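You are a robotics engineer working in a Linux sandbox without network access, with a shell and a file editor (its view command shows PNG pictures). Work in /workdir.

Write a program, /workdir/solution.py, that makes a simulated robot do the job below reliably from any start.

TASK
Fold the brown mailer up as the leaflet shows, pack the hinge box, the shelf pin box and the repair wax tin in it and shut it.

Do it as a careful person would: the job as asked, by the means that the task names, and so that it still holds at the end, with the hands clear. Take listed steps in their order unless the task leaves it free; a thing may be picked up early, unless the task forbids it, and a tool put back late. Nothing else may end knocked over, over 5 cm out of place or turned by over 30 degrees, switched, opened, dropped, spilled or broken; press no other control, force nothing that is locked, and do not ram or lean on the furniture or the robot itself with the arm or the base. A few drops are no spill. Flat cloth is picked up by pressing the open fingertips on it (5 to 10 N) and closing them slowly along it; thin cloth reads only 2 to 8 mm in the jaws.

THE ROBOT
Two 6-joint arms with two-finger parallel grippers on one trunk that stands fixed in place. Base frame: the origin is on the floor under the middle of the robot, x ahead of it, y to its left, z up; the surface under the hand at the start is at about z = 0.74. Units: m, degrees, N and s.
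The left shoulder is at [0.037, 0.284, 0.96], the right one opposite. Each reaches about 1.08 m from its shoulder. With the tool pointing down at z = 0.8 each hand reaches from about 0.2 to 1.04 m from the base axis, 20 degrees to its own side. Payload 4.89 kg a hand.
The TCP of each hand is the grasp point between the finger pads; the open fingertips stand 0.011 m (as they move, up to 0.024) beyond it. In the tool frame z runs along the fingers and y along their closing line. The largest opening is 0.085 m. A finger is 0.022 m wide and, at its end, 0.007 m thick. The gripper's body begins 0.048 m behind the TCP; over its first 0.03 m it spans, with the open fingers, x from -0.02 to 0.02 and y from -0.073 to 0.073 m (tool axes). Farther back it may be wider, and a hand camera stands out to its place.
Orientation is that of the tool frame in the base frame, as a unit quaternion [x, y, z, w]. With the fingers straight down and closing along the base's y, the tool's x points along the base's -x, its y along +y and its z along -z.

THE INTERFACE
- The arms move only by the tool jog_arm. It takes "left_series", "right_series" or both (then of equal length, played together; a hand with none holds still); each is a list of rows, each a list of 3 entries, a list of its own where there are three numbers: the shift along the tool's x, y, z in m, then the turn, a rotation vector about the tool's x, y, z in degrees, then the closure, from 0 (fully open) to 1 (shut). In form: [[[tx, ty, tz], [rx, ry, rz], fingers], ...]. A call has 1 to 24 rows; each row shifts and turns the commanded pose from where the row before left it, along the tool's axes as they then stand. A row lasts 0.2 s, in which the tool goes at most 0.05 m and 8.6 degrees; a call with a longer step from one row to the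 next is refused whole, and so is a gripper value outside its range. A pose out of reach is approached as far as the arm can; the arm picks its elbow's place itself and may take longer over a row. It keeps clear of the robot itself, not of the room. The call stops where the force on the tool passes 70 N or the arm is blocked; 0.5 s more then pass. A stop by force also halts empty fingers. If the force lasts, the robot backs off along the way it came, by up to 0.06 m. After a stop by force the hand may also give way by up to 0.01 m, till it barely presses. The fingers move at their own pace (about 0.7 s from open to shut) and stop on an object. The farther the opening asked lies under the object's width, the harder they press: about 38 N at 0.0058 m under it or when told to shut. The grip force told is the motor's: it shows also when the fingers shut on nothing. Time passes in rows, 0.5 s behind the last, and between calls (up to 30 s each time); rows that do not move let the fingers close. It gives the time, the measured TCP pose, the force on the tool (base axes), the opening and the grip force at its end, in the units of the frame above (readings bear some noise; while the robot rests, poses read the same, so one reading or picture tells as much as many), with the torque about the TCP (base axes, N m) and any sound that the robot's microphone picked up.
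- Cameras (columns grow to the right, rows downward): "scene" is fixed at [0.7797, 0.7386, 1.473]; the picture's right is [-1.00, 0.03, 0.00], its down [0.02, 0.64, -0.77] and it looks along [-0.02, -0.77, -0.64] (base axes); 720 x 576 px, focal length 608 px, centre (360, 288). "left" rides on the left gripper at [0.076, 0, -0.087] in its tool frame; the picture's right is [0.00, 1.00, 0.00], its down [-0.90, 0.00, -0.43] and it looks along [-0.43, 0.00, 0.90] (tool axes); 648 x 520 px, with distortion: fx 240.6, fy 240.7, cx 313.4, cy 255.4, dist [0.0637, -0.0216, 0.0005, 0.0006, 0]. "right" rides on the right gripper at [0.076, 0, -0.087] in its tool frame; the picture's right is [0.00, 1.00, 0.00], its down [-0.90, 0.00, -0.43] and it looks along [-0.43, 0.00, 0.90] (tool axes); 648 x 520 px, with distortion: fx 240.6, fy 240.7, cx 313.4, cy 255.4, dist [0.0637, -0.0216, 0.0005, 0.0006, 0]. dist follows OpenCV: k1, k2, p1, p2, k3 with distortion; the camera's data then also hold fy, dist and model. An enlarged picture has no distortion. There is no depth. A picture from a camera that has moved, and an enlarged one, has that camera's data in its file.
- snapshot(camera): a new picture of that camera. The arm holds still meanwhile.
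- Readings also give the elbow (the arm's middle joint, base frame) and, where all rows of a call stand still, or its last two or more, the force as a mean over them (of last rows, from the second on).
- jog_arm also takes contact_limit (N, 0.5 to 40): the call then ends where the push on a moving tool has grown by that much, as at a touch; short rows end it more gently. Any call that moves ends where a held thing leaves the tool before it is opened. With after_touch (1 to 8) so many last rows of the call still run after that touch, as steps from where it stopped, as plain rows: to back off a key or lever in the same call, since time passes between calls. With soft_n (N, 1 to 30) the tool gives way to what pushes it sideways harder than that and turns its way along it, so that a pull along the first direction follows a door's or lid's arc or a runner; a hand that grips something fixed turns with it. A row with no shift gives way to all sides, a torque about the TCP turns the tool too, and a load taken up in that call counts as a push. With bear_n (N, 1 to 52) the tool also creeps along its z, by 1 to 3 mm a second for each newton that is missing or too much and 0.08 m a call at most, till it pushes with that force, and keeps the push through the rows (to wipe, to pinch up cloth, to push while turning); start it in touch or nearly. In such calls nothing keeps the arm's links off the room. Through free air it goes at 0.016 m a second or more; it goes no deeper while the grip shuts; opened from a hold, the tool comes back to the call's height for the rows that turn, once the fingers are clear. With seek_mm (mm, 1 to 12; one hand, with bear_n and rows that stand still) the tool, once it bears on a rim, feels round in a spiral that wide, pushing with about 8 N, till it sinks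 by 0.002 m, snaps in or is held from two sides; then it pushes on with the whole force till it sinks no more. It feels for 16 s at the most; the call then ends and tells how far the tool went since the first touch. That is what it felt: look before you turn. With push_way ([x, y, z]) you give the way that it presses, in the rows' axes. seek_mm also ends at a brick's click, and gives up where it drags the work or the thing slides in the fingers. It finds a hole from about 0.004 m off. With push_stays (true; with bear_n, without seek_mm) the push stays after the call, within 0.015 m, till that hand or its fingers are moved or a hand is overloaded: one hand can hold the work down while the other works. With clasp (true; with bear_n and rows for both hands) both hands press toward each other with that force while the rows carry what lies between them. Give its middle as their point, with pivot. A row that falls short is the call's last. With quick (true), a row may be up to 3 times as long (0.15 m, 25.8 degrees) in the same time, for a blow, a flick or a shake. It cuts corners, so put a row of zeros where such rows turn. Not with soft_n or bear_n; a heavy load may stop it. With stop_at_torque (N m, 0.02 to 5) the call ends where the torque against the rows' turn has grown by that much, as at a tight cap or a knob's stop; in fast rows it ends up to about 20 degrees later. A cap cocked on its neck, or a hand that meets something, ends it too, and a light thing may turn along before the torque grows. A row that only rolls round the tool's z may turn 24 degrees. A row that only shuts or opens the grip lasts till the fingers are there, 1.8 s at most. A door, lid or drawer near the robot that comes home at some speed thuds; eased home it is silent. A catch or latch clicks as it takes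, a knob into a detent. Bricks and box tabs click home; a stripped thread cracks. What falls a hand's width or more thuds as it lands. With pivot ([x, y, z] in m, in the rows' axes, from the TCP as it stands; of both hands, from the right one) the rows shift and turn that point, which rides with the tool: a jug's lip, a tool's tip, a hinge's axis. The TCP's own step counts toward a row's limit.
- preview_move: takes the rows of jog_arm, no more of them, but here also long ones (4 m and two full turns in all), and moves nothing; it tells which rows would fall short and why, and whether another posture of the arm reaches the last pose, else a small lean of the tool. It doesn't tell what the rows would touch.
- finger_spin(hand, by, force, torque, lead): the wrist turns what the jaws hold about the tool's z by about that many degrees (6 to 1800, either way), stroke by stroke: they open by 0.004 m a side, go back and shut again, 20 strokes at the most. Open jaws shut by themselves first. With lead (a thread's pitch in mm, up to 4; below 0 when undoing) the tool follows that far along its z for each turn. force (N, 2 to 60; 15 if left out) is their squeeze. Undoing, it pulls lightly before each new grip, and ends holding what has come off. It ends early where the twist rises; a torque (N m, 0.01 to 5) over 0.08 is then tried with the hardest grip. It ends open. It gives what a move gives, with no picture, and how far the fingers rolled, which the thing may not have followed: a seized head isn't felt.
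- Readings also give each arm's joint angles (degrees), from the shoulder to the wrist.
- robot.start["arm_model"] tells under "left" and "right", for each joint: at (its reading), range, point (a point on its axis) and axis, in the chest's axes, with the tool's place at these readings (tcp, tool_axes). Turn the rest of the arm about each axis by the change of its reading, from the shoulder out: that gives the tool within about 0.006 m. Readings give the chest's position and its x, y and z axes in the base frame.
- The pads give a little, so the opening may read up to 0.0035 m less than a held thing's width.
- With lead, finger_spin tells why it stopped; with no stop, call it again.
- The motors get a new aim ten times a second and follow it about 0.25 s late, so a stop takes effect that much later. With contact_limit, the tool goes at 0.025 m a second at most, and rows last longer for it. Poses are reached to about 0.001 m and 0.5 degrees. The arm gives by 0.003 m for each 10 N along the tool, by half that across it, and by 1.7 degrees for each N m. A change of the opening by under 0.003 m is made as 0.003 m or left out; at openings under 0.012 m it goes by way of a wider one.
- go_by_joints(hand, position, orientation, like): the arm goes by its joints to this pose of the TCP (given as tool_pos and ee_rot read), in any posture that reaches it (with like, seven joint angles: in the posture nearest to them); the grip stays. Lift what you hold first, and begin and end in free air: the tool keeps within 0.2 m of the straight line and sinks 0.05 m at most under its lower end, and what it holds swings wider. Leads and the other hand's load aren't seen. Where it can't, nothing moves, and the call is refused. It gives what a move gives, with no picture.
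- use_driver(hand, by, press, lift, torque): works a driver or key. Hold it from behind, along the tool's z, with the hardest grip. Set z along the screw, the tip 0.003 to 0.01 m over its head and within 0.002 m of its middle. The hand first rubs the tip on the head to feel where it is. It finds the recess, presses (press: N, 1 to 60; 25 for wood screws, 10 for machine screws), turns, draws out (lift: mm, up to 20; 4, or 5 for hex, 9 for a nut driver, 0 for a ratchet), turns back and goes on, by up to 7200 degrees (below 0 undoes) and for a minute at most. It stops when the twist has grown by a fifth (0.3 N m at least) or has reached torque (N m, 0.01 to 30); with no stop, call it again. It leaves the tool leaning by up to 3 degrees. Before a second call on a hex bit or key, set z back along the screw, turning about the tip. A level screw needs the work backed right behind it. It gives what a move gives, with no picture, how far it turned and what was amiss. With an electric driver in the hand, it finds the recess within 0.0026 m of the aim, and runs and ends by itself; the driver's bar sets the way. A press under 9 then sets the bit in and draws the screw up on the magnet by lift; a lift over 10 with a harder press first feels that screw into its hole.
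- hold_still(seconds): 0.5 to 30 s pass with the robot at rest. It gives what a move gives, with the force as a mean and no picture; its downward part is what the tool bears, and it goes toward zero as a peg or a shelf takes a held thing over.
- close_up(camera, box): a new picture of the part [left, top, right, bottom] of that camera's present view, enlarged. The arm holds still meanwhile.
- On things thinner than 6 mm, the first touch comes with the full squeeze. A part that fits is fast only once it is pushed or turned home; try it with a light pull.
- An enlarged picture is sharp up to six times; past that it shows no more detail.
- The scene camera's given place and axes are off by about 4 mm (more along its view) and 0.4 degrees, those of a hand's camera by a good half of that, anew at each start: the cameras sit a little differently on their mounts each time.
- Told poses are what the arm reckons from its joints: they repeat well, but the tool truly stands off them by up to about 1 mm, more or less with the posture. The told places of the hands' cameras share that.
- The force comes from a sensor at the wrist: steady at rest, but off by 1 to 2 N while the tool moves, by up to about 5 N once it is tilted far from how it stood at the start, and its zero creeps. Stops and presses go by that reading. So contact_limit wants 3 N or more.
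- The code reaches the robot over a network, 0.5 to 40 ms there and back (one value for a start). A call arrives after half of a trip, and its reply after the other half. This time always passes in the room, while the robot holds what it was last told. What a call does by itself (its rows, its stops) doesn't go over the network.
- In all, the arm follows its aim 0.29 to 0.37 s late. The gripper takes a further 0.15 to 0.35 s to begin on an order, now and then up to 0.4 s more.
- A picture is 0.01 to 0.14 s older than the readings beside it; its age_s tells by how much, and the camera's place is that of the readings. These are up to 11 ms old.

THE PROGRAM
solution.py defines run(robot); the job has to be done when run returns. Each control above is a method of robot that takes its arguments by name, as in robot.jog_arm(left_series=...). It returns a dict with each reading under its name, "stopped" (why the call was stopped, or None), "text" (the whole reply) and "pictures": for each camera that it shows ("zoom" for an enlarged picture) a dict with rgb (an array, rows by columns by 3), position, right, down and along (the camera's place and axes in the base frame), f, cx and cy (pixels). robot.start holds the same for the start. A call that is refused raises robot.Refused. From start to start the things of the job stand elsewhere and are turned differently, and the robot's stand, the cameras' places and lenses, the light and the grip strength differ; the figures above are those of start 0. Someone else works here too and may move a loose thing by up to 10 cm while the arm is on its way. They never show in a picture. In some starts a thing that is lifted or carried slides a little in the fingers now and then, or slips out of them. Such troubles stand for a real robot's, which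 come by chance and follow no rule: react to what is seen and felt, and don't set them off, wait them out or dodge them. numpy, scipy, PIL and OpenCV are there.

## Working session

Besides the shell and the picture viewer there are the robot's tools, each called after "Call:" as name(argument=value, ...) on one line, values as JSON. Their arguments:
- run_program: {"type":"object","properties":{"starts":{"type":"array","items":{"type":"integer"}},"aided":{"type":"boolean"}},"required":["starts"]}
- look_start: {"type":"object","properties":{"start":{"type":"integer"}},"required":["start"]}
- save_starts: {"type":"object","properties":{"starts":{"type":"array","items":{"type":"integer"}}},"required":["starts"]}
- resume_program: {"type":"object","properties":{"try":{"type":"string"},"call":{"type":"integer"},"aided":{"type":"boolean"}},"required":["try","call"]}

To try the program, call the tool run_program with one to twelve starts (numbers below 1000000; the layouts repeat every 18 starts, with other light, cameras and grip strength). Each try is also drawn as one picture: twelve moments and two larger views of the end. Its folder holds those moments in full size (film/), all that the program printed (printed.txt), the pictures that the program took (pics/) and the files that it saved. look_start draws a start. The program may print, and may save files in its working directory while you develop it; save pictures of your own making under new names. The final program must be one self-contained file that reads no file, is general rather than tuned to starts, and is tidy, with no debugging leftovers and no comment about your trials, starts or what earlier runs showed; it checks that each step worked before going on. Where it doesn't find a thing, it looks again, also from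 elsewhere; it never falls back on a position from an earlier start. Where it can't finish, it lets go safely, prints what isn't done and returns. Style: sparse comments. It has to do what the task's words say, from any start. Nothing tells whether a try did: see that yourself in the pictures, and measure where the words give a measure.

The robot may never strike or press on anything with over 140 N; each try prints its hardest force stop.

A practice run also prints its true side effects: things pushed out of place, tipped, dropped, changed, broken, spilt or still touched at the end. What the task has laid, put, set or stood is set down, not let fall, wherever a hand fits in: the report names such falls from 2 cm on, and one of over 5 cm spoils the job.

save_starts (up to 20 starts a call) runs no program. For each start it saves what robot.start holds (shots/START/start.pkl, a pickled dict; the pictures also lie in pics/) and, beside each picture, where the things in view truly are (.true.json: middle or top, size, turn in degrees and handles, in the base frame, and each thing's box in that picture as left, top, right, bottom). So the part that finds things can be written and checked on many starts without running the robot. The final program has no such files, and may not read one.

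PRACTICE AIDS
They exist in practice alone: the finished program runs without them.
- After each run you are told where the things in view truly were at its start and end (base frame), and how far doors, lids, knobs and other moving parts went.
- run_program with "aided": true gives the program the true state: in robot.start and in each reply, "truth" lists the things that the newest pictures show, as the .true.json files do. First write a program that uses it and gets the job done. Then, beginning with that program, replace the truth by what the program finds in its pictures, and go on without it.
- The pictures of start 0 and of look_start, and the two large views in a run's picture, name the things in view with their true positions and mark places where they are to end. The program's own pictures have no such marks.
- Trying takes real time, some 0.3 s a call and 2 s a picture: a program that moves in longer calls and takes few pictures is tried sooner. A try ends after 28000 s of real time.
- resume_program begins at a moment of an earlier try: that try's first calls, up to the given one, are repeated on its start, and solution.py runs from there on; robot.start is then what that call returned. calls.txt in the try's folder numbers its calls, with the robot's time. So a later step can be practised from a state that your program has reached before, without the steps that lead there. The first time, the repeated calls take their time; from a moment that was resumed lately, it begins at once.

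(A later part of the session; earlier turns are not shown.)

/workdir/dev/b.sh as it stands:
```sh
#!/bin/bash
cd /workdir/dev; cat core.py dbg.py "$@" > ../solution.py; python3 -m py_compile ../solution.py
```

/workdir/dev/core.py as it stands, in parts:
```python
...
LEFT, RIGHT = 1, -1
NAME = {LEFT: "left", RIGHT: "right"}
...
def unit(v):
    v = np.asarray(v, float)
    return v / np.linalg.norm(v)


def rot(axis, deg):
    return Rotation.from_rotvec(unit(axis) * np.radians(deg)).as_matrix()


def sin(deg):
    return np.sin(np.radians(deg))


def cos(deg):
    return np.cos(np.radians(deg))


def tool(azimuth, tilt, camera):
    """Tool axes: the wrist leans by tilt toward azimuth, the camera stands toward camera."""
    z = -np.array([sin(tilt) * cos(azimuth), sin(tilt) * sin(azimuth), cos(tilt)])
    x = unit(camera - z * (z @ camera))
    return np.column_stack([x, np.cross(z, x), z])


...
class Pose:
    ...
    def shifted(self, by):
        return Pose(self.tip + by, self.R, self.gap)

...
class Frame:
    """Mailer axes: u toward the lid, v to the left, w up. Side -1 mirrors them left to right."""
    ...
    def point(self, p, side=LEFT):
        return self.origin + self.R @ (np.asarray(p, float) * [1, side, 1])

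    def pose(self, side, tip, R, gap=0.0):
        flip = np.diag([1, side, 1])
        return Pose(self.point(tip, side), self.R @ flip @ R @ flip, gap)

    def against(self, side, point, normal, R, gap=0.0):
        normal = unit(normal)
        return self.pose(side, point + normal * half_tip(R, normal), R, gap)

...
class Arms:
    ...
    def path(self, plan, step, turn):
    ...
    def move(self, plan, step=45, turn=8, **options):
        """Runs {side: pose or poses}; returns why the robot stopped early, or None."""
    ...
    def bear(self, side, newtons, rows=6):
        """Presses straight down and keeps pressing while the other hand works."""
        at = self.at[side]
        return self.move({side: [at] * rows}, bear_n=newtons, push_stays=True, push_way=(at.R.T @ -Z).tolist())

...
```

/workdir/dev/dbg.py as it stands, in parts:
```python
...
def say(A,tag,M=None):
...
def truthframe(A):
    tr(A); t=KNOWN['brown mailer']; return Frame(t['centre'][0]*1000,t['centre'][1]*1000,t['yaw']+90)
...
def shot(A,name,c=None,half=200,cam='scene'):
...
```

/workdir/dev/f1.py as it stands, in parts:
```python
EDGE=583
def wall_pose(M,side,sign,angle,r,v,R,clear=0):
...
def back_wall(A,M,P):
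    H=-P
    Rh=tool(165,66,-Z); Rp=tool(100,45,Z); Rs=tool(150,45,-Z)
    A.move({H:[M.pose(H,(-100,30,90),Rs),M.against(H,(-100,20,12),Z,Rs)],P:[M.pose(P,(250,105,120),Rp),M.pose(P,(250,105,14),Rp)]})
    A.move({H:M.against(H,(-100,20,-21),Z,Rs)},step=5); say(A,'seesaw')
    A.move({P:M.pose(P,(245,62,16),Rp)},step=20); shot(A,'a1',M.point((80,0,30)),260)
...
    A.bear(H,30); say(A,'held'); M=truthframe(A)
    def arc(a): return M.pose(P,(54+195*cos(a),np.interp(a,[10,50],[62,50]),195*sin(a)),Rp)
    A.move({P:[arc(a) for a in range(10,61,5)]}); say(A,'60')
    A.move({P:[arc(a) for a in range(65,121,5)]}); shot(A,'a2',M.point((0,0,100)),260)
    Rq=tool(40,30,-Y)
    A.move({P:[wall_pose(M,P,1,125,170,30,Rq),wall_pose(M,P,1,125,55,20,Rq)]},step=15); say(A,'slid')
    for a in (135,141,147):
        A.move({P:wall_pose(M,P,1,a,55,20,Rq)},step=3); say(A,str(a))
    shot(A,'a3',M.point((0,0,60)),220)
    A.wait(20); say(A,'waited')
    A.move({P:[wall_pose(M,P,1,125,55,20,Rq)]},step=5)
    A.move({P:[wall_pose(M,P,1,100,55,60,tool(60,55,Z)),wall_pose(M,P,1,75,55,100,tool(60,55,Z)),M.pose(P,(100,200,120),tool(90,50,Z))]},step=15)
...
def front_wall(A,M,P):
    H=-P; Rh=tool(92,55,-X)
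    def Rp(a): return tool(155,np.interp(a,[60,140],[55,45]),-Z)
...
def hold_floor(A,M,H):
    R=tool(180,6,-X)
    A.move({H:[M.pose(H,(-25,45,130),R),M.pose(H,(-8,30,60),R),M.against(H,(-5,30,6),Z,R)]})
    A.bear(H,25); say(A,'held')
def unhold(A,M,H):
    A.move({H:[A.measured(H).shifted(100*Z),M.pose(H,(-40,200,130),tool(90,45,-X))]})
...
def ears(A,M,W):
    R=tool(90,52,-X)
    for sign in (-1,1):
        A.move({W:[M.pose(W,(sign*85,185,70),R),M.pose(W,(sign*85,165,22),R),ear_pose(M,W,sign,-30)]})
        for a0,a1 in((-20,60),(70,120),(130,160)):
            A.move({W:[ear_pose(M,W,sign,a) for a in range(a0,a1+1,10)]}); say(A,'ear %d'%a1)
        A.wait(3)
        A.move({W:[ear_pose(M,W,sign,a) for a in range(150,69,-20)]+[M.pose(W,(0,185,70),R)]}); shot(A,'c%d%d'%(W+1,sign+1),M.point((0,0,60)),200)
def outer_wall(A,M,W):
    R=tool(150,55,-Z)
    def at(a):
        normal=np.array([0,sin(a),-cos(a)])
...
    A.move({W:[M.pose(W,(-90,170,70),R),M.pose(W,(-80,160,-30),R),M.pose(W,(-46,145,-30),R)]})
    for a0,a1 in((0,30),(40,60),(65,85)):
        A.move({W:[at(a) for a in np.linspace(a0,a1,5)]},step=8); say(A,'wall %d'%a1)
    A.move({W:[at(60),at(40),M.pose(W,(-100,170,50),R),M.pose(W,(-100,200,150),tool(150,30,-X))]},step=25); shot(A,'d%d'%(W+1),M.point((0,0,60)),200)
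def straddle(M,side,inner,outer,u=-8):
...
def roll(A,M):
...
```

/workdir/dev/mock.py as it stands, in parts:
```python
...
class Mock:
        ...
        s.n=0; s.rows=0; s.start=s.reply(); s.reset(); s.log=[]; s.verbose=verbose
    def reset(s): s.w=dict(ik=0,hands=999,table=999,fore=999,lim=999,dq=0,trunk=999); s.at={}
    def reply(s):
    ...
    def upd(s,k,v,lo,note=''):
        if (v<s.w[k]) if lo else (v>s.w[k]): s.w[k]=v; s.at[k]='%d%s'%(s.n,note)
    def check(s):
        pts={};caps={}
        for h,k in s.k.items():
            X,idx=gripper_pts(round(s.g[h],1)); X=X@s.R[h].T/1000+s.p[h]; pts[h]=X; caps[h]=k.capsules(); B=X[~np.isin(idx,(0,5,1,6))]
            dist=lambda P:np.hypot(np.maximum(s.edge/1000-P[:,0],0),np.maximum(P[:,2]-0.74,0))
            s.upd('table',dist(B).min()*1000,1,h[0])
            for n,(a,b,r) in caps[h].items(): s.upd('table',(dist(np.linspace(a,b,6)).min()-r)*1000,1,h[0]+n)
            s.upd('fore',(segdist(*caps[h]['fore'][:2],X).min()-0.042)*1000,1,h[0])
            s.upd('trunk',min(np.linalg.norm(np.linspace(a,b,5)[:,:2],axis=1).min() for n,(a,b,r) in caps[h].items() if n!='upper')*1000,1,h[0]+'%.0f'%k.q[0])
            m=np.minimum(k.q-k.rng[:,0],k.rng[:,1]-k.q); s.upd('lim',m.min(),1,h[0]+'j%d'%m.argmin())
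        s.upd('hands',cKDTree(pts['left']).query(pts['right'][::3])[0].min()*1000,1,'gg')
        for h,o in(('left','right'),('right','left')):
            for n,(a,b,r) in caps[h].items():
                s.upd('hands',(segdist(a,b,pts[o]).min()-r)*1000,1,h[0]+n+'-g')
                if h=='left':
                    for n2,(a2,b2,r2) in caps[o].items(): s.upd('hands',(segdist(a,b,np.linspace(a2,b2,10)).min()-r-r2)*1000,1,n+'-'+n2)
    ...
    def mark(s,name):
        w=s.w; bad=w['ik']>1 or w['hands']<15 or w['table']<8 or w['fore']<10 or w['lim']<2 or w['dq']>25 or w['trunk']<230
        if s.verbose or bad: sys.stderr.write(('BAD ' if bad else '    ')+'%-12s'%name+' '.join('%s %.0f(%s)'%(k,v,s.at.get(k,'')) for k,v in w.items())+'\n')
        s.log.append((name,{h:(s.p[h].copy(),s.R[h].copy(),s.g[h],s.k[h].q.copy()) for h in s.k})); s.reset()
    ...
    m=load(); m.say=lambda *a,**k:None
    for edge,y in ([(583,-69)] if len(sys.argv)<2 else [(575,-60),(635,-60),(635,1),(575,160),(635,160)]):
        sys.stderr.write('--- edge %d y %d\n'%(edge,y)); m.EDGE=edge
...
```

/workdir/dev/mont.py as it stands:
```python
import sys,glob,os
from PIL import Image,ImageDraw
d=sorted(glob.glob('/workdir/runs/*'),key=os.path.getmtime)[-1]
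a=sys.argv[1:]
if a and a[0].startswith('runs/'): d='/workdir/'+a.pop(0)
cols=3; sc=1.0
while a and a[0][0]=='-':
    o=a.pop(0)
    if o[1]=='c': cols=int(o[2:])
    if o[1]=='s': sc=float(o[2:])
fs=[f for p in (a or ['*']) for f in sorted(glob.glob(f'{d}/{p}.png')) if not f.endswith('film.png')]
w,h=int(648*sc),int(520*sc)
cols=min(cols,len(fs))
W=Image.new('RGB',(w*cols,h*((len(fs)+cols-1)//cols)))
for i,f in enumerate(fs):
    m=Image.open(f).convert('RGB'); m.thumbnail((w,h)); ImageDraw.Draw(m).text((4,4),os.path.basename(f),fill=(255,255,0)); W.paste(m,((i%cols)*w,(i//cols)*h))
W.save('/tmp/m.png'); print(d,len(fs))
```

```bash
cd /workdir/dev && python3 - <<'E'
s=open('mock.py').read()
import re
a=s.index("            s.upd('trunk'"); b=s.index("\n",a)
s=s[:a]+"            Q=np.vstack([np.linspace(a,b,4) for n,(a,b,r) in caps[h].items() if n!='upper']); s.upd('trunk',np.hypot(np.maximum(Q[:,0]-0.16,0),np.maximum(Q[:,2]-0.8,0)).min()*1000,1,h[0]); s.upd('elbow',k.q[2],0,h[0])"+s[b:]
s=s.replace("trunk=999","trunk=999,elbow=0").replace("w['trunk']<230","w['trunk']<58 or w['elbow']>146")
open('mock.py','w').write(s)
s=open('f1.py').read()
s=s.replace("Rp=tool(100,45,Z);","Rp=tool(93,45,Z)@rot(Z,ROLL);").replace("EDGE=583","EDGE=583; ROLL=20")
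s=s.replace("M.pose(P,(250,105,120),Rp),M.pose(P,(250,105,14),Rp)","M.pose(P,(255,105,120),Rp),M.pose(P,(255,105,14),Rp)").replace("M.pose(P,(245,62,16),Rp)","M.pose(P,(250,62,14),Rp)").replace("(-100,20,-21)","(-100,20,-17)").replace("54+195*cos(a)","54+199*cos(a)").replace("195*sin(a)","199*sin(a)")
s=s.replace("def Rp(a): return tool(155,np.interp(a,[60,140],[55,45]),-Z)","def Rp(a): return tool(150,45,-Z)")
open('f1.py','w').write(s)
E
python3 - <<'E'
import sys; sys.path.insert(0,'/workdir/dev')
from core import *
R=tool(93,45,Z)@rot(Z,20); print(R.round(2))
E
./b.sh f1.py; python3 mock.py all
```

```text
[[-0.31 -0.95  0.04]
 [-0.68  0.19 -0.71]
 [ 0.66 -0.24 -0.71]]




--- edge 575 y -60
BAD d0          ik 0(64r) hands 77(63gg) table 27(60r) fore 121(57r) lim 9(64rj2) dq 17(60r) trunk 87(60r) elbow 155(64r)
calls 75 rows 545
--- edge 635 y -60
calls 75 rows 545
--- edge 635 y 1
calls 75 rows 545
--- edge 575 y 160
BAD d2          ik 0(64l) hands 79(63gg) table 27(60l) fore 120(57l) lim 5(64lj2) dq 21(60l) trunk 33(60l) elbow 159(64l)
calls 75 rows 549
--- edge 635 y 160
BAD d2          ik 0(60l) hands 79(63gg) table 27(60l) fore 120(57l) lim 15(64lj2) dq 17(60l) trunk 106(60l) elbow 149(64l)
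calls 75 rows 548
```

```bash
cd /workdir/dev && sed -i 's/ROLL=20/ROLL=-20/; s/R=tool(150,55,-Z)/R=tool(150,50,-Z)/; s/M.pose(W,(-90,170,70),R),M.pose(W,(-80,160,-30),R),M.pose(W,(-46,145,-30),R)/M.pose(W,(-75,140,70),R),M.pose(W,(-75,140,-30),R),M.pose(W,(-46,140,-32),R)/; s/M.pose(W,(-100,170,50),R),M.pose(W,(-100,200,150),tool(150,30,-X))/M.pose(W,(-75,150,40),R),M.pose(W,(-60,230,110),tool(110,40,-X))/' f1.py && sed -i 's/\[(575,-60),(635,-60),(635,1),(575,160),(635,160)\]/[(575,-40),(635,-40),(635,1),(575,130),(635,130)]/' mock.py && ./b.sh f1.py; python3 mock.py all
```

```text
--- edge 575 y -40
BAD d0          ik 0(64r) hands 77(63gg) table 25(60r) fore 121(57r) lim 17(64rj2) dq 15(60r) trunk 114(60r) elbow 147(64r)
calls 75 rows 547
--- edge 635 y -40
calls 75 rows 547
--- edge 635 y 1
calls 75 rows 547
--- edge 575 y 130
BAD d2          ik 0(60l) hands 79(63gg) table 25(60l) fore 120(57l) lim 11(60lj2) dq 19(60l) trunk 92(60l) elbow 153(60l)
calls 75 rows 547
--- edge 635 y 130
calls 75 rows 547
```

Call:
run_program(starts=[0], aided=true)

```text
start 0: the program ran to its end; ended at 232 s after 103 calls; force stops 4, the hardest at 78 N; side effects: none; picture: runs/018_start0/film.png
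truly, at the start (base frame, m): brown mailer middle [0.694, -0.069, 0.741], turned -90.0 degrees; hinge box middle [0.736, -0.416, 0.749], turned -179.0 degrees; brown mailer inside top [0.698, -0.069, 0.743], turned -90.0 degrees; shelf pin box middle [0.815, -0.347, 0.748], turned -83.0 degrees; repair wax tin middle [0.722, 0.277, 0.748], turned -57.0 degrees; brown mailer left inner wall middle [0.695, 0.131, 0.741], turned to 0.0 degrees (shut 90.0, open 0.0); brown mailer left wall top middle [0.695, 0.095, 0.741], turned to 0.0 degrees (shut 90.0, open 0.0); brown mailer left outer wall middle [0.695, 0.058, 0.741], turned to -0.0 degrees (shut 90.0, open 0.0); brown mailer left front ear middle [0.608, 0.045, 0.741], turned to -0.0 degrees (shut 90.0, open 0.0); brown mailer left back ear middle [0.781, 0.045, 0.741], turned to 0.0 degrees (shut 90.0, open 0.0); brown mailer front wall middle [0.607, -0.069, 0.741], turned to -0.0 degrees (shut 90.0, open 0.0); brown mailer right inner wall middle [0.694, -0.269, 0.741], turned to 0.0 degrees (shut 90.0, open 0.0); brown mailer left lid wing middle [0.868, 0.038, 0.741], turned to 0.0 degrees (shut 90.0, open 0.0); brown mailer right wall top middle [0.694, -0.233, 0.741], turned to 0.0 degrees (shut 90.0, open 0.0); brown mailer back wall middle [0.782, -0.069, 0.741], turned to -0.0 degrees (shut 90.0, open 0.0); brown mailer right outer wall middle [0.694, -0.196, 0.741], turned to -0.0 degrees (shut 90.0, open 0.0)
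truly, at the end (base frame, m): brown mailer middle [0.646, -0.139, 0.742], turned -83.0 degrees; hinge box middle [0.736, -0.416, 0.749], turned -179.0 degrees; brown mailer inside top [0.65, -0.138, 0.743], turned -83.0 degrees; shelf pin box middle [0.815, -0.347, 0.748], turned -83.0 degrees; repair wax tin middle [0.722, 0.277, 0.748], turned -57.0 degrees; brown mailer right front ear middle [0.621, -0.234, 0.777], turned to 88.0 degrees (shut 90.0, open 0.0); brown mailer right lid wing middle [0.738, -0.235, 0.858], turned to 1.4 degrees (shut 90.0, open 0.0); brown mailer right back ear middle [0.695, -0.224, 0.778], turned to 87.3 degrees (shut 90.0, open 0.0); brown mailer left inner wall middle [0.621, 0.05, 0.786], turned to 0.1 degrees (shut 90.0, open 0.0); brown mailer right outer wall middle [0.662, -0.265, 0.741], turned to -0.0 degrees (shut 90.0, open 0.0); brown mailer right wall top middle [0.667, -0.301, 0.742], turned to 0.2 degrees (shut 90.0, open 0.0); brown mailer right inner wall middle [0.671, -0.337, 0.742], turned to 0.1 degrees (shut 90.0, open 0.0); brown mailer front wall middle [0.586, -0.147, 0.774], turned to 79.3 degrees (shut 90.0, open 0.0); brown mailer left wall top middle [0.625, 0.017, 0.771], turned to -0.2 degrees (shut 90.0, open 0.0); brown mailer lid middle [0.725, -0.129, 0.858], turned to -0.1 degrees (shut 90.0, open 0.0); brown mailer tuck flap middle [0.742, -0.126, 0.938], turned to 1.2 degrees (shut 90.0, open 0.0)
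truly, parts that move: brown mailer left inner wall turns from 90 (shut) to 0 (open) degrees: 0 at the start, -0.2 to 1 on the way, 0.1 at the end; brown mailer left wall top turns from 90 (shut) to 0 (open) degrees: 0 at the start, -0.2 to 1.2 on the way, -0.2 at the end; brown mailer left outer wall turns from 90 (shut) to 0 (open) degrees: -0 at the start, -0 to 83.9 on the way, 15 at the end; brown mailer left front ear turns from 90 (shut) to 0 (open) degrees: -0 at the start, -16.1 to 154.3 on the way, 87.5 at the end; brown mailer left back ear turns from 90 (shut) to 0 (open) degrees: 0 at the start, -22.4 to 153.2 on the way, 86.9 at the end; brown mailer front wall turns from 90 (shut) to 0 (open) degrees: -0 at the start, -1.8 to 142.2 on the way, 79.3 at the end; brown mailer right inner wall turns from 90 (shut) to 0 (open) degrees: 0 at the start, 0 to 0.1 on the way, 0.1 at the end; brown mailer left lid wing turns from 90 (shut) to 0 (open) degrees: 0 at the start, 0 to 0 on the way, 0 at the end
 M(626,-63,0) y4 t0 B=78 F=79 Lbe=153 Lfe=88 Rbe=88 Rfe=88 | lF[-1  0  0] rF[-4 -2 25]
[c22]: M(626,-63,0) y4 t0 B=78 F=79 Lbe=87 Lfe=88 Rbe=88 Rfe=88 | lF[0 0 0] rF[-4 -3 24]
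wall 30: M(627,-63,0) y4 t0 B=78 F=79 Lbe=87 Lfe=88 Lo=25 Rbe=88 Rfe=88 | lF[-2 -1 -2] rF[-3 -2 24]
wall 60: M(627,-63,0) y4 t0 B=78 F=79 Lbe=87 Lfe=88 Lo=53 Rbe=88 Rfe=88 | lF[-2  0 -3] rF[-3 -2 24]
wall 85: M(627,-63,0) y4 t0 B=78 F=79 Lbe=88 Lfe=88 Lo=84 Rbe=88 Rfe=88 | lF[ 0  0 -1] rF[-3 -2 24]
[d2]: M(627,-63,0) y4 t0 B=78 F=79 Lbe=87 Lfe=88 Rbe=88 Rfe=88 | lF[-1 -1 -1] rF[-3 -2 25]
held: M(627,-64,0) y4 t0 B=78 F=79 Lbe=87 Lfe=88 Lo=38 Rbe=88 Rfe=88 | lF[-5  3 25] rF[ 1 -1 -1]
   ! right stopped in row 7 (right hand): the force on the tool passed its limit at 77 N (the readings are from after the stop); the commanded pose is now the measured one 55.0
wall 30: M(627,-64,1) y4 t0 B=78 F=79 Lbe=87 Lfe=88 Lo=38 Rfe=88 | lF[0 1 6] rF[-2 -1 -1]
   ! right stopped in row 6 (right hand): the force on the tool passed its limit at 78 N (the readings are from after the stop); the commanded pose is now the measured one 75.5
wall 60: M(628,-64,0) y4 t0 B=78 F=79 Lbe=87 Lfe=88 Lo=37 Rfe=88 | lF[0 0 0] rF[-1 -1 -2]
wall 85: M(632,-63,1) y7 t0 B=78 F=79 Lbe=87 Lfe=88 Lo=37 Rbe=87 Rfe=88 | lF[ 0 -1  0] rF[ 0 -1 -1]
[d0]: M(632,-63,1) y7 t0 B=78 F=79 Lbe=87 Lfe=88 Lo=37 Rbe=87 Rfe=88 | lF[0 0 0] rF[ 0 -1 -1]
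[e]: M(632,-63,1) y7 t0 Lbe=87 Lfe=88 Lo=37 Rfe=88 | lF[ 0  0 -1] rF[ 0 -1  0]
[f0]: M(632,-63,1) y7 t0 Lbe=87 Lfe=88 Lo=37 Rbe=87 Rfe=88 | lF[ 0  0 -1] rF[ 1 -1 -1]
[f1]: M(642,-120,0) y9 t0 F=79 Lbe=87 Lfe=88 Lo=38 Rbe=87 Rfe=88 | lF[0 0 0] rF[ 0 -1 -1]
[g0]: M(643,-124,0) y9 t0 B=78 F=79 Lbe=87 Lfe=88 Lo=36 Rbe=87 Rfe=88 | lF[ 0  0 -1]w44.3 rF[ 1 -1 -1]w45.0
[g1]: M(648,-141,1) y9 t0 B=78 F=79 Lbe=87 Lfe=88 Lo=25 Rbe=87 Rfe=88 | lF[1 0 0]w65.1 rF[ 1 -1  0]w65.1
[g2]: M(648,-141,1) y9 t0 B=78 F=79 Lbe=87 Lfe=88 Lo=23 Rbe=87 Rfe=88 | lF[ 0 -1 -1]w61.1 rF[0 0 0]w61.1
[g3]: M(647,-141,1) y9 t0 B=78 F=79 Lbe=87 Lfe=88 Lo=18 Rbe=87 Rfe=88 | lF[0 0 0]w51.2 rF[0 0 1]w51.2
[g4]: M(647,-140,1) y8 t0 B=78 F=79 Lbe=87 Lfe=88 Lo=15 Rbe=87 Rfe=88 | lF[0 0 0]w32.5 rF[0 0 1]w33.2
[g5]: M(646,-139,1) y8 t0 B=77 F=79 Lbe=87 Lfe=88 Lo=15 Rbe=87 Rfe=88 | lF[ 0 -1  1]w9.3 rF[0 1 1]w10.5
[g6]: M(646,-139,1) y8 t0 B=77 F=79 Lbe=87 Lfe=88 Lo=15 Rbe=87 Rfe=88 | lF[ 0 -1  1]w4.3 rF[0 1 1]w4.7
3.89 times; it has an f, cx and cy of its own
[g7]: M(646,-139,1) y7 t0 F=79 Rbe=87 Rfe=88 | lF[0 0 0]w30.4 rF[0 0 0]w30.1
```

```bash
cd /workdir; head -32 $(ls -d runs/* | tail -1)/printed.txt; python3 dev/mont.py -c4 -s0.7 a1 b1 b2 c22 'f?' 'g[0-35-7]'
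```

```text
down: M(694,-69,1) y0 t0  | lF[-2  0  7] rF[-1  0  8]
slid: M(619,-69,1) y0 t0  | lF[ 1  0 -1] rF[1 0 0]
[a0]: M(619,-69,1) y0 t0  | lF[ 1  0 -1] rF[1 0 0]
seesaw: M(617,-69,9) y0 t14 F=-2 | lF[ 0 -1  0] rF[ 0  0 -1]
[a1]: M(616,-69,8) y0 t14 F=-2 | lF[ 0 -2  0] rF[0 0 0]
held: M(615,-67,0) y3 t0 B=7 F=-2 lid=5 | lF[-1  1 29] rF[ 1 -2 -1]
60: M(619,-64,0) y8 t0 B=61 T=2 lid=11 | lF[ 2  2 29] rF[ 2 -1 -1]
[a2]: M(619,-64,0) y8 t0 B=120 T=2 lid=9 | lF[ 2  3 29] rF[ 2 -1  0]
slid: M(619,-64,0) y8 t0 B=129 | lF[ 1  2 29] rF[2 0 2]
135: M(619,-64,0) y8 t0 B=136 Lbe=-3 Rbe=-3 | lF[ 1  2 29] rF[6 0 2]
141: M(619,-64,0) y8 t0 B=141 Lbe=-12 Rbe=-12 | lF[ 1  2 29] rF[9 0 4]
147: M(618,-64,0) y8 t0 B=144 Lbe=-19 Rbe=-19 lid=-4 | lF[ 0  2 29] rF[10  0  8]
[a3]: M(618,-64,0) y8 t0 B=144 Lbe=-19 Rbe=-19 lid=-4 | lF[ 0  2 29] rF[10  0  8]
waited: M(618,-64,0) y7 t0 B=145 Lbe=-22 Rbe=-22 lid=-5 | lF[-1  2 28] rF[ 8 -1  7]
[a4]: M(616,-64,0) y8 t0 B=85 Rbe=-8 Rw=2 | lF[-1 -2  0] rF[ 1 -1  0]
held: M(618,-64,0) y7 t0 B=84 Rbe=-8 Rw=2 | lF[-1 -1  0] rF[-7  0 31]
135: M(623,-63,0) y5 t0 B=84 F=134 Lbe=-10 Rbe=-8 | lF[-5 -4  2] rF[-1  2 29]
[b1]: M(625,-63,0) y4 t0 B=84 F=141 Lbe=-10 Lfe=-12 Rbe=-8 Rfe=-12 | lF[-12  -3  10] rF[ 0  1 30]
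[b2]: M(626,-63,0) y4 t0 F=85 Lfe=-5 Rbe=-8 Rfe=-5 | lF[-1  0  0] rF[ 1 -1 -1]
   ! left stopped in row 8 (left hand): the force on the tool passed its limit at 70 N (the readings are from after the stop); the commanded pose is now the measured one 3.6
held: M(626,-63,0) y4 t0 B=84 F=85 Lbe=-10 Lfe=-5 Rbe=-8 | lF[-6  4 24] rF[ 1 -1 -1]
ear 60: M(626,-63,0) y4 t0 B=84 F=85 Lbe=-10 Lfe=-5 Rbe=-8 Rfe=58 | lF[-6  4 26] rF[-1 -2  0]
ear 120: M(626,-63,0) y4 t0 B=84 F=85 Lbe=-10 Lfe=-5 Rbe=-8 Rfe=114 | lF[-7  4 26] rF[ 0 -5  2]
ear 160: M(626,-63,0) y4 t0 B=84 F=81 Lbe=-10 Lfe=-5 Rbe=-8 Rfe=155 | lF[-7  4 26] rF[ 3 -4  4]
[c00]: M(626,-63,0) y4 t0 B=84 F=80 Lbe=-10 Lfe=-5 Rbe=-8 Rfe=88 | lF[-6  5 26] rF[ 0 -1 -1]
ear 60: M(626,-63,0) y4 t0 B=85 F=80 Lbe=-10 Lfe=-5 Rbe=59 Rfe=88 | lF[-6  4 26] rF[ 2 -2  0]
ear 120: M(626,-63,0) y4 t0 B=84 F=80 Lbe=-10 Lfe=-5 Rbe=112 Rfe=88 | lF[-6  4 25] rF[ 1 -6  1]
ear 160: M(626,-63,0) y4 t0 B=81 F=80 Lbe=-10 Lfe=-5 Rbe=154 Rfe=88 | lF[-5  4 25] rF[-2 -5  4]
[c02]: M(626,-63,0) y4 t0 B=80 F=80 Lbe=-10 Lfe=-5 Rbe=88 Rfe=88 | lF[-6  4 26] rF[ 0 -1  0]
   ! right stopped in row 11 (right hand): the force on the tool passed its limit at 70 N (the readings are from after the stop); the commanded pose is now the measured one 3.7
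held: M(626,-63,0) y4 t0 B=80 F=80 Lfe=-5 Rbe=88 Rfe=88 | lF[0 0 0] rF[-5 -3 25]
ear 60: M(626,-63,0) y4 t0 B=80 F=84 Lbe=-10 Lfe=56 Rbe=88 Rfe=88 | lF[-1  1 -1] rF[-5 -2 25]
/workdir/runs/018_start0 13
```

```bash
cd /workdir; ls runs | tail -3; python3 dev/mont.py runs/018_start0 -c3 -s0.7 a1 b1 b2 c00 c22 d2; cat dev/f1.py
```

```text
016_start0
017_start0
018_start0
/workdir/runs/018_start0 6
EDGE=583; ROLL=-20
def wall_pose(M,side,sign,angle,r,v,R,clear=0):
    """Tip on the outer face of the back (sign 1) or front (sign -1) wall."""
    along=np.array([sign*cos(angle),0,sin(angle)]); normal=np.array([sign*sin(angle),0,-cos(angle)])
    return M.against(side,np.array([sign*54,v,1.5])+r*along+(1.5+clear)*normal,normal,R)
def back_wall(A,M,P):
    H=-P
    Rh=tool(165,66,-Z); Rp=tool(93,45,Z)@rot(Z,ROLL); Rs=tool(150,45,-Z)
    A.move({H:[M.pose(H,(-100,30,90),Rs),M.against(H,(-100,20,12),Z,Rs)],P:[M.pose(P,(255,105,120),Rp),M.pose(P,(255,105,14),Rp)]})
    A.move({H:M.against(H,(-100,20,-17),Z,Rs)},step=5); say(A,'seesaw')
    A.move({P:M.pose(P,(250,62,14),Rp)},step=20); shot(A,'a1',M.point((80,0,30)),260)
    A.move({H:[M.against(H,(-100,20,20),Z,Rs),M.against(H,(-12,20,25),Z,Rh),M.against(H,(-12,20,5),Z,Rh)]},step=12)
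    A.bear(H,30); say(A,'held'); M=truthframe(A)
    def arc(a): return M.pose(P,(54+199*cos(a),np.interp(a,[10,50],[62,50]),199*sin(a)),Rp)
    A.move({P:[arc(a) for a in range(10,61,5)]}); say(A,'60')
    A.move({P:[arc(a) for a in range(65,121,5)]}); shot(A,'a2',M.point((0,0,100)),260)
    Rq=tool(40,30,-Y)
    A.move({P:[wall_pose(M,P,1,125,170,30,Rq),wall_pose(M,P,1,125,55,20,Rq)]},step=15); say(A,'slid')
    for a in (135,141,147):
        A.move({P:wall_pose(M,P,1,a,55,20,Rq)},step=3); say(A,str(a))
    shot(A,'a3',M.point((0,0,60)),220)
    A.wait(20); say(A,'waited')
    A.move({P:[wall_pose(M,P,1,125,55,20,Rq)]},step=5)
    A.move({P:[wall_pose(M,P,1,100,55,60,tool(60,55,Z)),wall_pose(M,P,1,75,55,100,tool(60,55,Z)),M.pose(P,(100,200,120),tool(90,50,Z))]},step=15)
    A.move({H:[A.measured(H).shifted(15*Z),M.pose(H,(-60,40,45),Rh),M.pose(H,(-140,40,60),Rs)]}); shot(A,'a4',M.point((0,0,60)),220)
def front_wall(A,M,P):
    H=-P; Rh=tool(92,55,-X)
    def Rp(a): return tool(150,45,-Z)
    A.move({H:[M.pose(H,(10,210,120),Rh),M.pose(H,(27,110,50),Rh),M.against(H,(27,70,6),Z,Rh)],P:[M.pose(P,(-142,50,40),Rp(0)),M.pose(P,(-142,50,-28),Rp(0)),M.pose(P,(-110,40,-28),Rp(0))]})
    A.bear(H,30); say(A,'held'); M=truthframe(A)
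    A.move({P:[wall_pose(M,P,-1,a,55,40,Rp(a)) for a in range(0,136,9)]},step=12); say(A,'135')
    A.move({P:wall_pose(M,P,-1,147,55,40,Rp(147))},step=3); shot(A,'b1',M.point((0,0,60)),220)
    A.wait(20)
    A.move({P:[wall_pose(M,P,-1,a,55,40,Rp(a)) for a in range(140,60,-10)]+[M.pose(P,(-110,60,120),tool(170,30,-X))]},step=20)
    A.move({H:[A.measured(H).shifted(10*Z),M.pose(H,(20,190,110),Rh)]}); shot(A,'b2',M.point((0,0,60)),220)
def hold_floor(A,M,H):
    R=tool(180,6,-X)
    A.move({H:[M.pose(H,(-25,45,130),R),M.pose(H,(-8,30,60),R),M.against(H,(-5,30,6),Z,R)]})
    A.bear(H,25); say(A,'held')
def unhold(A,M,H):
    A.move({H:[A.measured(H).shifted(100*Z),M.pose(H,(-40,200,130),tool(90,45,-X))]})
def ear_pose(M,side,sign,angle,r=33,clear=0):
    along=np.array([-sign*sin(angle),cos(angle),0]); normal=np.array([sign*cos(angle),sin(angle),0])
    R=tool(90+sign*np.interp(angle,[40,140],[0,15]),52,-X)
    return M.against(side,np.array([sign*54,90,19])+r*along+(1.5+clear)*normal,normal,R)
def ears(A,M,W):
    R=tool(90,52,-X)
    for sign in (-1,1):
        A.move({W:[M.pose(W,(sign*85,185,70),R),M.pose(W,(sign*85,165,22),R),ear_pose(M,W,sign,-30)]})
        for a0,a1 in((-20,60),(70,120),(130,160)):
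            A.move({W:[ear_pose(M,W,sign,a) for a in range(a0,a1+1,10)]}); say(A,'ear %d'%a1)
        A.wait(3)
        A.move({W:[ear_pose(M,W,sign,a) for a in range(150,69,-20)]+[M.pose(W,(0,185,70),R)]}); shot(A,'c%d%d'%(W+1,sign+1),M.point((0,0,60)),200)
def outer_wall(A,M,W):
    R=tool(150,50,-Z)
    def at(a):
        normal=np.array([0,sin(a),-cos(a)])
        return M.against(W,np.array([-46,93+52*cos(a),1.5+52*sin(a)])+1.5*normal,normal,R)
    A.move({W:[M.pose(W,(-75,140,70),R),M.pose(W,(-75,140,-30),R),M.pose(W,(-46,140,-32),R)]})
    for a0,a1 in((0,30),(40,60),(65,85)):
        A.move({W:[at(a) for a in np.linspace(a0,a1,5)]},step=8); say(A,'wall %d'%a1)
    A.move({W:[at(60),at(40),M.pose(W,(-75,150,40),R),M.pose(W,(-60,230,110),tool(110,40,-X))]},step=25); shot(A,'d%d'%(W+1),M.point((0,0,60)),200)
def straddle(M,side,inner,outer,u=-8):
    d=np.subtract(outer,inner); mid=np.add(outer,inner)/2
    return M.pose(side,(u,*mid),tool(90,np.degrees(np.arctan2(-d[1],d[0])),-X),np.hypot(*d))
def roll_pose(M,side,psi):
    hinge,r=((93,68.5),52) if psi<=90 else ((86,68.5),45)
    inner=hinge+r*np.array([-sin(psi),cos(psi)])+1.5*np.array([cos(psi),sin(psi)])
    tilt=np.interp(psi,[0,45,90,135,180],[55,55,29,15,0])
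    if psi<90: inner+=max(0,7*cos(tilt+psi))*np.array([cos(psi),sin(psi)])
    gap=(94.5-inner[0])/cos(tilt)
    gap=max(gap,0.01)
    return straddle(M,side,inner,inner+gap*np.array([cos(tilt),-sin(tilt)]))
def roll(A,M):
    R=tool(90,55,-X)
    def up(s,a): return M.against(s,np.array([-8,93+115*cos(a),1.5+115*sin(a)]),np.array([0,sin(a),-cos(a)]),R)
    A.move({s:[M.pose(s,(-8,260,130),R),M.pose(s,(-8,250,45),R),up(s,22)] for s in NAME}); shot(A,'f0',M.point((0,0,60)),200)
    A.move({s:[up(s,a) for a in range(28,91,6)] for s in NAME}); shot(A,'f1',M.point((0,0,60)),200)
    for a in range(0,180,30):
        A.move({s:[roll_pose(M,s,p) for p in np.linspace(a,a+30,7)[1:]] for s in NAME}); shot(A,'g%d'%(a//30),M.point((0,0,60)),160)
    A.move({s:[M.pose(s,(-8,89.5,23),tool(90,0,-X),4)]*4 for s in NAME}); shot(A,'g6',M.point((0,0,60)),160); print(A.last['text'][-300:])
    A.move({s:[M.pose(s,(-8,89.5,23),tool(90,0,-X),30)]*4+[M.pose(s,(-8,89.5,110),tool(90,0,-X),30),M.pose(s,(-40,200,130),tool(90,30,-X),30)] for s in NAME}); shot(A,'g7',M.point((0,0,60)),160)
def run(robot):
    A=Arms(robot); M=truthframe(A)
    d=EDGE+30-M.origin[0]
    if abs(d)>3:
        A.move({s:[M.pose(s,(30,130,60),tool(90,15,-X)),M.against(s,(30,130,5),Z,tool(90,15,-X))] for s in NAME})
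        A.move({s:A.at[s].shifted(-7*Z) for s in NAME},step=2); say(A,'down')
        A.move({s:A.at[s].shifted((d-6)*X) for s in NAME},step=8)
        A.move({s:A.at[s].shifted(50*Z) for s in NAME},step=15); say(A,'slid')
        M=truthframe(A)
    shot(A,'a0',M.point((80,0,30)),260)
    P=LEFT if M.origin[1]>0 else RIGHT
    back_wall(A,M,P); M=truthframe(A)
    front_wall(A,M,-P); M=truthframe(A)
    hold_floor(A,M,-P); ears(A,M,P); unhold(A,M,-P); M=truthframe(A)
    hold_floor(A,M,P); ears(A,M,-P); outer_wall(A,M,-P); unhold(A,M,P); M=truthframe(A)
    hold_floor(A,M,-P); outer_wall(A,M,P); unhold(A,M,-P); shot(A,'e',M.point((0,0,60)),200)
    roll(A,truthframe(A))
```

View /tmp/m.png

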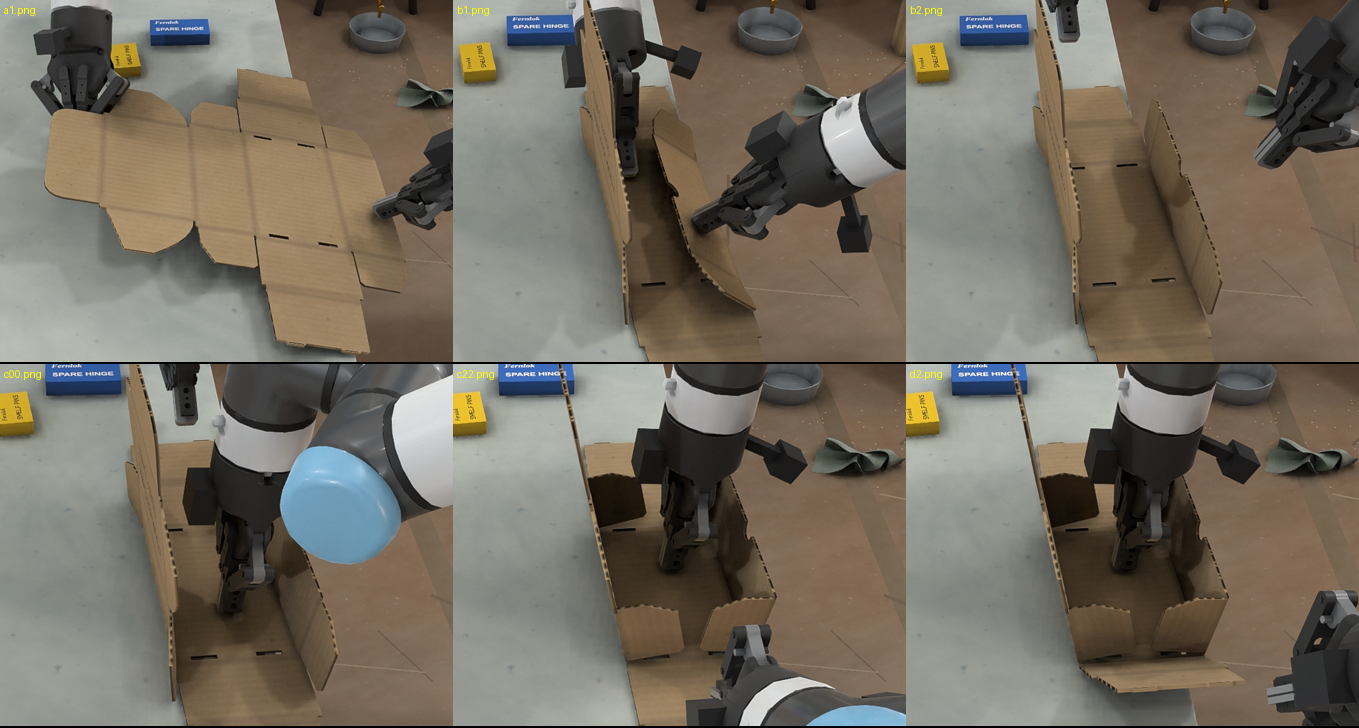

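```bash
cd /workdir/dev && python3 - <<'E'
s=open('f1.py').read()
s=s.replace("Rp=tool(93,45,Z)@rot(Z,ROLL)","Rp=tool(93,50,Z)@rot(Z,ROLL)").replace("(-100,20,-17)","(-100,20,-14)").replace("np.interp(a,[10,50],[62,50])","np.interp(a,[65,100],[62,45])")
s=s.replace("M.against(H,(-12,20,25),Z,Rh),M.against(H,(-12,20,5),Z,Rh)]},step=12)","M.against(H,(-12,20,22),Z,Rh),M.against(H,(-12,20,10),Z,Rh)]},step=25)")
s=s.replace("A.bear(H,30); say(A,'held'); M=truthframe(A)\n    def arc","A.bear(H,30); say(A,'held')\n    def arc").replace("    Rq=tool(40,30,-Y)\n","    Rq=tool(40,30,-Y); M=truthframe(A)\n")
s=s.replace("M.against(H,(27,70,6),Z,Rh)","M.against(H,(27,74,12),Z,Rh),M.against(H,(27,70,8),Z,Rh)")
s=s.replace("R=tool(180,6,-X)\n    A.move({H:[M.pose(H,(-25,45,130),R),M.pose(H,(-8,30,60),R),M.against(H,(-5,30,6),Z,R)]})","R=tool(180,8,-X)\n    A.move({H:[M.pose(H,(-25,45,130),R),M.pose(H,(-3,30,60),R),M.against(H,(3,30,22),Z,R),M.against(H,(3,30,12),Z,R)]})")
a=s.index("def run(robot):")
s=s[:a]+'''def square(A,u_edge):
    for _ in range(3):
        M=truthframe(A); G=Frame(EDGE-u_edge,M.origin[1] if abs(M.origin[1]+62)<8 else -62,0)
        if abs(M.origin[0]-G.origin[0])<2.5 and abs(M.yaw)<1.1: return M
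        R=tool(90,15,-X); at=(25,195)
        A.move({s:[M.pose(s,(*at,90),R),M.against(s,(*at,14),Z,R),M.against(s,(*at,6),Z,R)] for s in NAME})
        A.move({s:M.against(s,(*at,-2),Z,R) for s in NAME},step=3); say(A,'down')
        goal={s:G.against(s,(*at,-2),Z,R) for s in NAME}
        A.move({s:goal[s].shifted(min(5,np.linalg.norm(goal[s].tip-A.at[s].tip))*unit(goal[s].tip-A.at[s].tip)) for s in NAME},step=8)
        A.move({s:[A.at[s].shifted(8*Z),A.at[s].shifted(90*Z)] for s in NAME}); say(A,'slid')
    return truthframe(A)
def run(robot):
    A=Arms(robot); M=square(A,-32)
    P=LEFT if M.origin[1]>0 else RIGHT
    back_wall(A,M,P); M=truthframe(A)
    front_wall(A,M,-P); M=truthframe(A)
    hold_floor(A,M,-P); ears(A,M,P); unhold(A,M,-P); M=truthframe(A)
    hold_floor(A,M,P); ears(A,M,-P); unhold(A,M,P); M=square(A,-22)
    hold_floor(A,M,P); outer_wall(A,M,-P); unhold(A,M,P); M=truthframe(A)
    hold_floor(A,M,-P); outer_wall(A,M,P); unhold(A,M,-P); shot(A,'e',M.point((0,0,60)),200)
    roll(A,truthframe(A))
'''
s=s.replace("A.move({W:[M.pose(W,(-75,140,70),R),M.pose(W,(-75,140,-30),R),M.pose(W,(-46,140,-32),R)]})","A.move({W:[M.pose(W,(-20,200,100),tool(110,40,-X)),M.pose(W,(-78,140,70),R),M.pose(W,(-78,140,-30),R),M.pose(W,(-46,140,-32),R)]})")
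open('f1.py','w').write(s)
E
./b.sh f1.py; python3 mock.py 2>&1 | grep -E 'BAD|calls|Error'
```

```text
BAD d0          ik 0(75r) hands 80(78gg) table 25(75r) fore 120(72r) lim 16(79rj2) dq 16(75r) trunk 113(75r) elbow 148(79r)
calls 90 rows 606
```

Call:
run_program(starts=[0], aided=true)

```text
start 0: the program ran to its end; ended at 257 s after 117 calls; force stops 1, the hardest at 83 N; side effects: spares right inner is still touched; spares left inner is still touched; spares front is still touched; picture: runs/019_start0/film.png
truly, at the start (base frame, m): brown mailer middle [0.694, -0.069, 0.741], turned -90.0 degrees; hinge box middle [0.736, -0.416, 0.749], turned -179.0 degrees; brown mailer inside top [0.698, -0.069, 0.743], turned -90.0 degrees; shelf pin box middle [0.815, -0.347, 0.748], turned -83.0 degrees; repair wax tin middle [0.722, 0.277, 0.748], turned -57.0 degrees; brown mailer left inner wall middle [0.695, 0.131, 0.741], turned to 0.0 degrees (shut 90.0, open 0.0); brown mailer left wall top middle [0.695, 0.095, 0.741], turned to 0.0 degrees (shut 90.0, open 0.0); brown mailer left outer wall middle [0.695, 0.058, 0.741], turned to -0.0 degrees (shut 90.0, open 0.0); brown mailer left front ear middle [0.608, 0.045, 0.741], turned to -0.0 degrees (shut 90.0, open 0.0); brown mailer left back ear middle [0.781, 0.045, 0.741], turned to 0.0 degrees (shut 90.0, open 0.0); brown mailer front wall middle [0.607, -0.069, 0.741], turned to -0.0 degrees (shut 90.0, open 0.0); brown mailer right inner wall middle [0.694, -0.269, 0.741], turned to 0.0 degrees (shut 90.0, open 0.0); brown mailer left lid wing middle [0.868, 0.038, 0.741], turned to 0.0 degrees (shut 90.0, open 0.0); brown mailer right wall top middle [0.694, -0.233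, 0.741], turned to 0.0 degrees (shut 90.0, open 0.0); brown mailer back wall middle [0.782, -0.069, 0.741], turned to -0.0 degrees (shut 90.0, open 0.0); brown mailer right outer wall middle [0.694, -0.196, 0.741], turned to -0.0 degrees (shut 90.0, open 0.0)
truly, at the end (base frame, m): brown mailer middle [0.583, -0.069, 0.824], turned -90.0 degrees; hinge box middle [0.736, -0.416, 0.749], turned -179.0 degrees; brown mailer inside top [0.587, -0.069, 0.823], turned -90.0 degrees; shelf pin box middle [0.815, -0.347, 0.748], turned -83.0 degrees; repair wax tin middle [0.722, 0.277, 0.748], turned -57.0 degrees; brown mailer right front ear middle [0.577, -0.159, 0.875], turned to 89.7 degrees (shut 90.0, open 0.0); brown mailer left front ear middle [0.576, 0.021, 0.876], turned to 89.7 degrees (shut 90.0, open 0.0); brown mailer left outer wall middle [0.603, 0.025, 0.851], turned to 90.2 degrees (shut 90.0, open 0.0); brown mailer right outer wall middle [0.604, -0.162, 0.85], turned to 90.2 degrees (shut 90.0, open 0.0); brown mailer left inner wall middle [0.607, 0.014, 0.855], turned to 120.1 degrees (shut 90.0, open 0.0); brown mailer right inner wall middle [0.608, -0.151, 0.854], turned to 120.3 degrees (shut 90.0, open 0.0); brown mailer left wall top middle [0.626, 0.022, 0.879], turned to 50.6 degrees (shut 90.0, open 0.0); brown mailer right wall top middle [0.627, -0.159, 0.878], turned to 50.8 degrees (shut 90.0, open 0.0); brown mailer left back ear middle [0.634, 0.022, 0.831], turned to 89.7 degrees (shut 90.0, open 0.0); brown mailer right back ear middle [0.635, -0.158, 0.829], turned to 89.7 degrees (shut 90.0, open 0.0); brown mailer front wall middle [0.556, -0.069, 0.887], turned to 79.4 degrees (shut 90.0, open 0.0)
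truly, parts that move: brown mailer left inner wall turns from 90 (shut) to 0 (open) degrees: 0 at the start, 0 to 122.1 on the way, 120.1 at the end; brown mailer left wall top turns from 90 (shut) to 0 (open) degrees: 0 at the start, -0.2 to 67.8 on the way, 50.6 at the end; brown mailer left outer wall turns from 90 (shut) to 0 (open) degrees: -0 at the start, -0 to 92.7 on the way, 90.2 at the end; brown mailer left front ear turns from 90 (shut) to 0 (open) degrees: -0 at the start, -21.6 to 156.4 on the way, 89.7 at the end; brown mailer left back ear turns from 90 (shut) to 0 (open) degrees: 0 at the start, -13.5 to 151 on the way, 89.7 at the end; brown mailer front wall turns from 90 (shut) to 0 (open) degrees: -0 at the start, -1.5 to 144.3 on the way, 79.4 at the end; brown mailer right inner wall turns from 90 (shut) to 0 (open) degrees: 0 at the start, 0 to 122.1 on the way, 120.3 at the end; brown mailer left lid wing turns from 90 (shut) to 0 (open) degrees: 0 at the start, 0 to 0 on the way, 0 at the end
B=76 F=81 Lbe=86 Lfe=89 Lo=62 Rbe=85 Rfe=90 | lF[-2 -1 -2] rF[-4 -2 25]
wall 85: M(607,-69,0) y-1 t0 B=76 F=81 Lbe=88 Lfe=89 Lo=86 Rbe=85 Rfe=90 | lF[-1  0 -1] rF[-4 -2 25]
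[d2]: M(607,-69,0) y-1 t0 B=76 F=81 Lbe=86 Lfe=89 Rbe=85 Rfe=90 | lF[0 0 0] rF[-4 -2 26]
held: M(607,-69,0) y-1 t0 B=76 F=81 Lbe=86 Lfe=89 Lo=38 Rbe=85 Rfe=90 | lF[-5  3 24] rF[0 0 0]
wall 30: M(608,-69,0) y-1 t0 B=76 F=81 Lbe=86 Lfe=89 Lo=38 Rbe=85 Rfe=90 Ro=25 | lF[-4  2 24] rF[-2 -2 -1]
wall 60: M(608,-69,0) y0 t0 B=76 F=81 Lbe=86 Lfe=89 Lo=38 Rbe=85 Rfe=90 Ro=55 | lF[-4  2 24] rF[-1 -2 -2]
wall 85: M(608,-69,0) y0 t0 B=76 F=81 Lbe=86 Lfe=89 Lo=38 Rbe=88 Rfe=90 Ro=85 | lF[-3  2 24] rF[ 0 -2 -1]
[d0]: M(608,-69,0) y0 t0 B=76 F=81 Lbe=86 Lfe=89 Lo=38 Rbe=85 Rfe=90 | lF[-4  0 25] rF[ 0  0 -1]
[e]: M(608,-69,0) y0 t0 Lbe=86 Lfe=89 Lo=38 Rbe=85 Rfe=90 Ro=38 | lF[1 0 0] rF[ 1  0 -1]
[f0]: M(608,-69,0) y0 t0 Lbe=86 Lfe=89 Lo=38 Rbe=85 Rfe=90 Ro=38 | lF[1 0 0] rF[ 0 -1 -1]
[f1]: M(603,-69,3) y-1 t2 Lfe=89 Li=2 Lo=86 Lt=3 Rbe=88 Rfe=90 Ri=2 Ro=86 Rt=3 | lF[1 1 0] rF[ 1 -2  0]
[g0]: M(607,-72,1) y0 t0 Lbe=101 Lfe=108 Li=12 Lo=93 Lt=17 Rbe=101 Rfe=108 Ri=13 Ro=93 Rt=21 | lF[2 2 3]w45.6 rF[ 1 -2  2]w45.0
[g1]: M(607,-71,0) y0 t0 Lbe=100 Lfe=106 Li=13 Lo=93 Lt=55 Rbe=101 Rfe=109 Ri=13 Ro=93 Rt=54 | lF[0 1 1]w65.1 rF[ 0 -3  1]w65.1
[g2]: M(607,-70,0) y0 t0 F=81 Lbe=103 Lfe=103 Li=36 Lo=92 Lt=68 Rbe=102 Rfe=103 Ri=34 Ro=92 Rt=68 | lF[0 0 2]w61.1 rF[ 0 -2  3]w60.1
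[g3]: M(607,-70,0) y0 t0 F=81 Lbe=100 Lfe=101 Li=69 Lo=92 Lt=64 Rbe=100 Rfe=101 Ri=65 Ro=92 Rt=64 | lF[ 1 -1  2]w51.2 rF[ 0 -1  4]w49.9
[g4]: M(607,-70,0) y0 t0 F=81 Lbe=92 Lfe=90 Li=101 Lo=90 Lt=56 Rbe=95 Rfe=95 Ri=99 Ro=91 Rt=56 | lF[0 2 4]w30.1 rF[ 0 -4  4]w31.6
[g5]: M(607,-68,0) y0 t0 F=81 Lbe=90 Lfe=90 Li=122 Lo=90 Lt=56 Rbe=90 Rfe=90 Ri=122 Ro=90 Rt=55 | lF[ 1 -1  4]w10.9 rF[0 2 4]w11.5
[g6]: M(607,-68,0) y0 t0 F=81 Lbe=90 Lfe=90 Li=122 Lo=90 Lt=57 Rbe=90 Rfe=90 Ri=122 Ro=90 Rt=57 | lF[0 1 6]w9.3 rF[0 0 6]w9.3
3.91 times; it has an f, cx and cy of its own
   ! left stopped in row 9 (left hand): the force on the tool passed its limit at 83 N (the readings are from after the stop); the commanded pose is now the measured one 111.5
   ! right stopped in row 9 (left hand): the force on the tool passed its limit at 83 N (the readings are from after the stop); the commanded pose is now the measured one 111.3
[g7]: M(583,-69,83) y0 t38 F=79 Lbe=90 Lfe=90 Li=120 Lo=90 Lt=51 Rbe=90 Rfe=90 Ri=120 Ro=90 Rt=51 | lF[ 1 -8  0]w30.7 rF[1 8 0]w30.7
```

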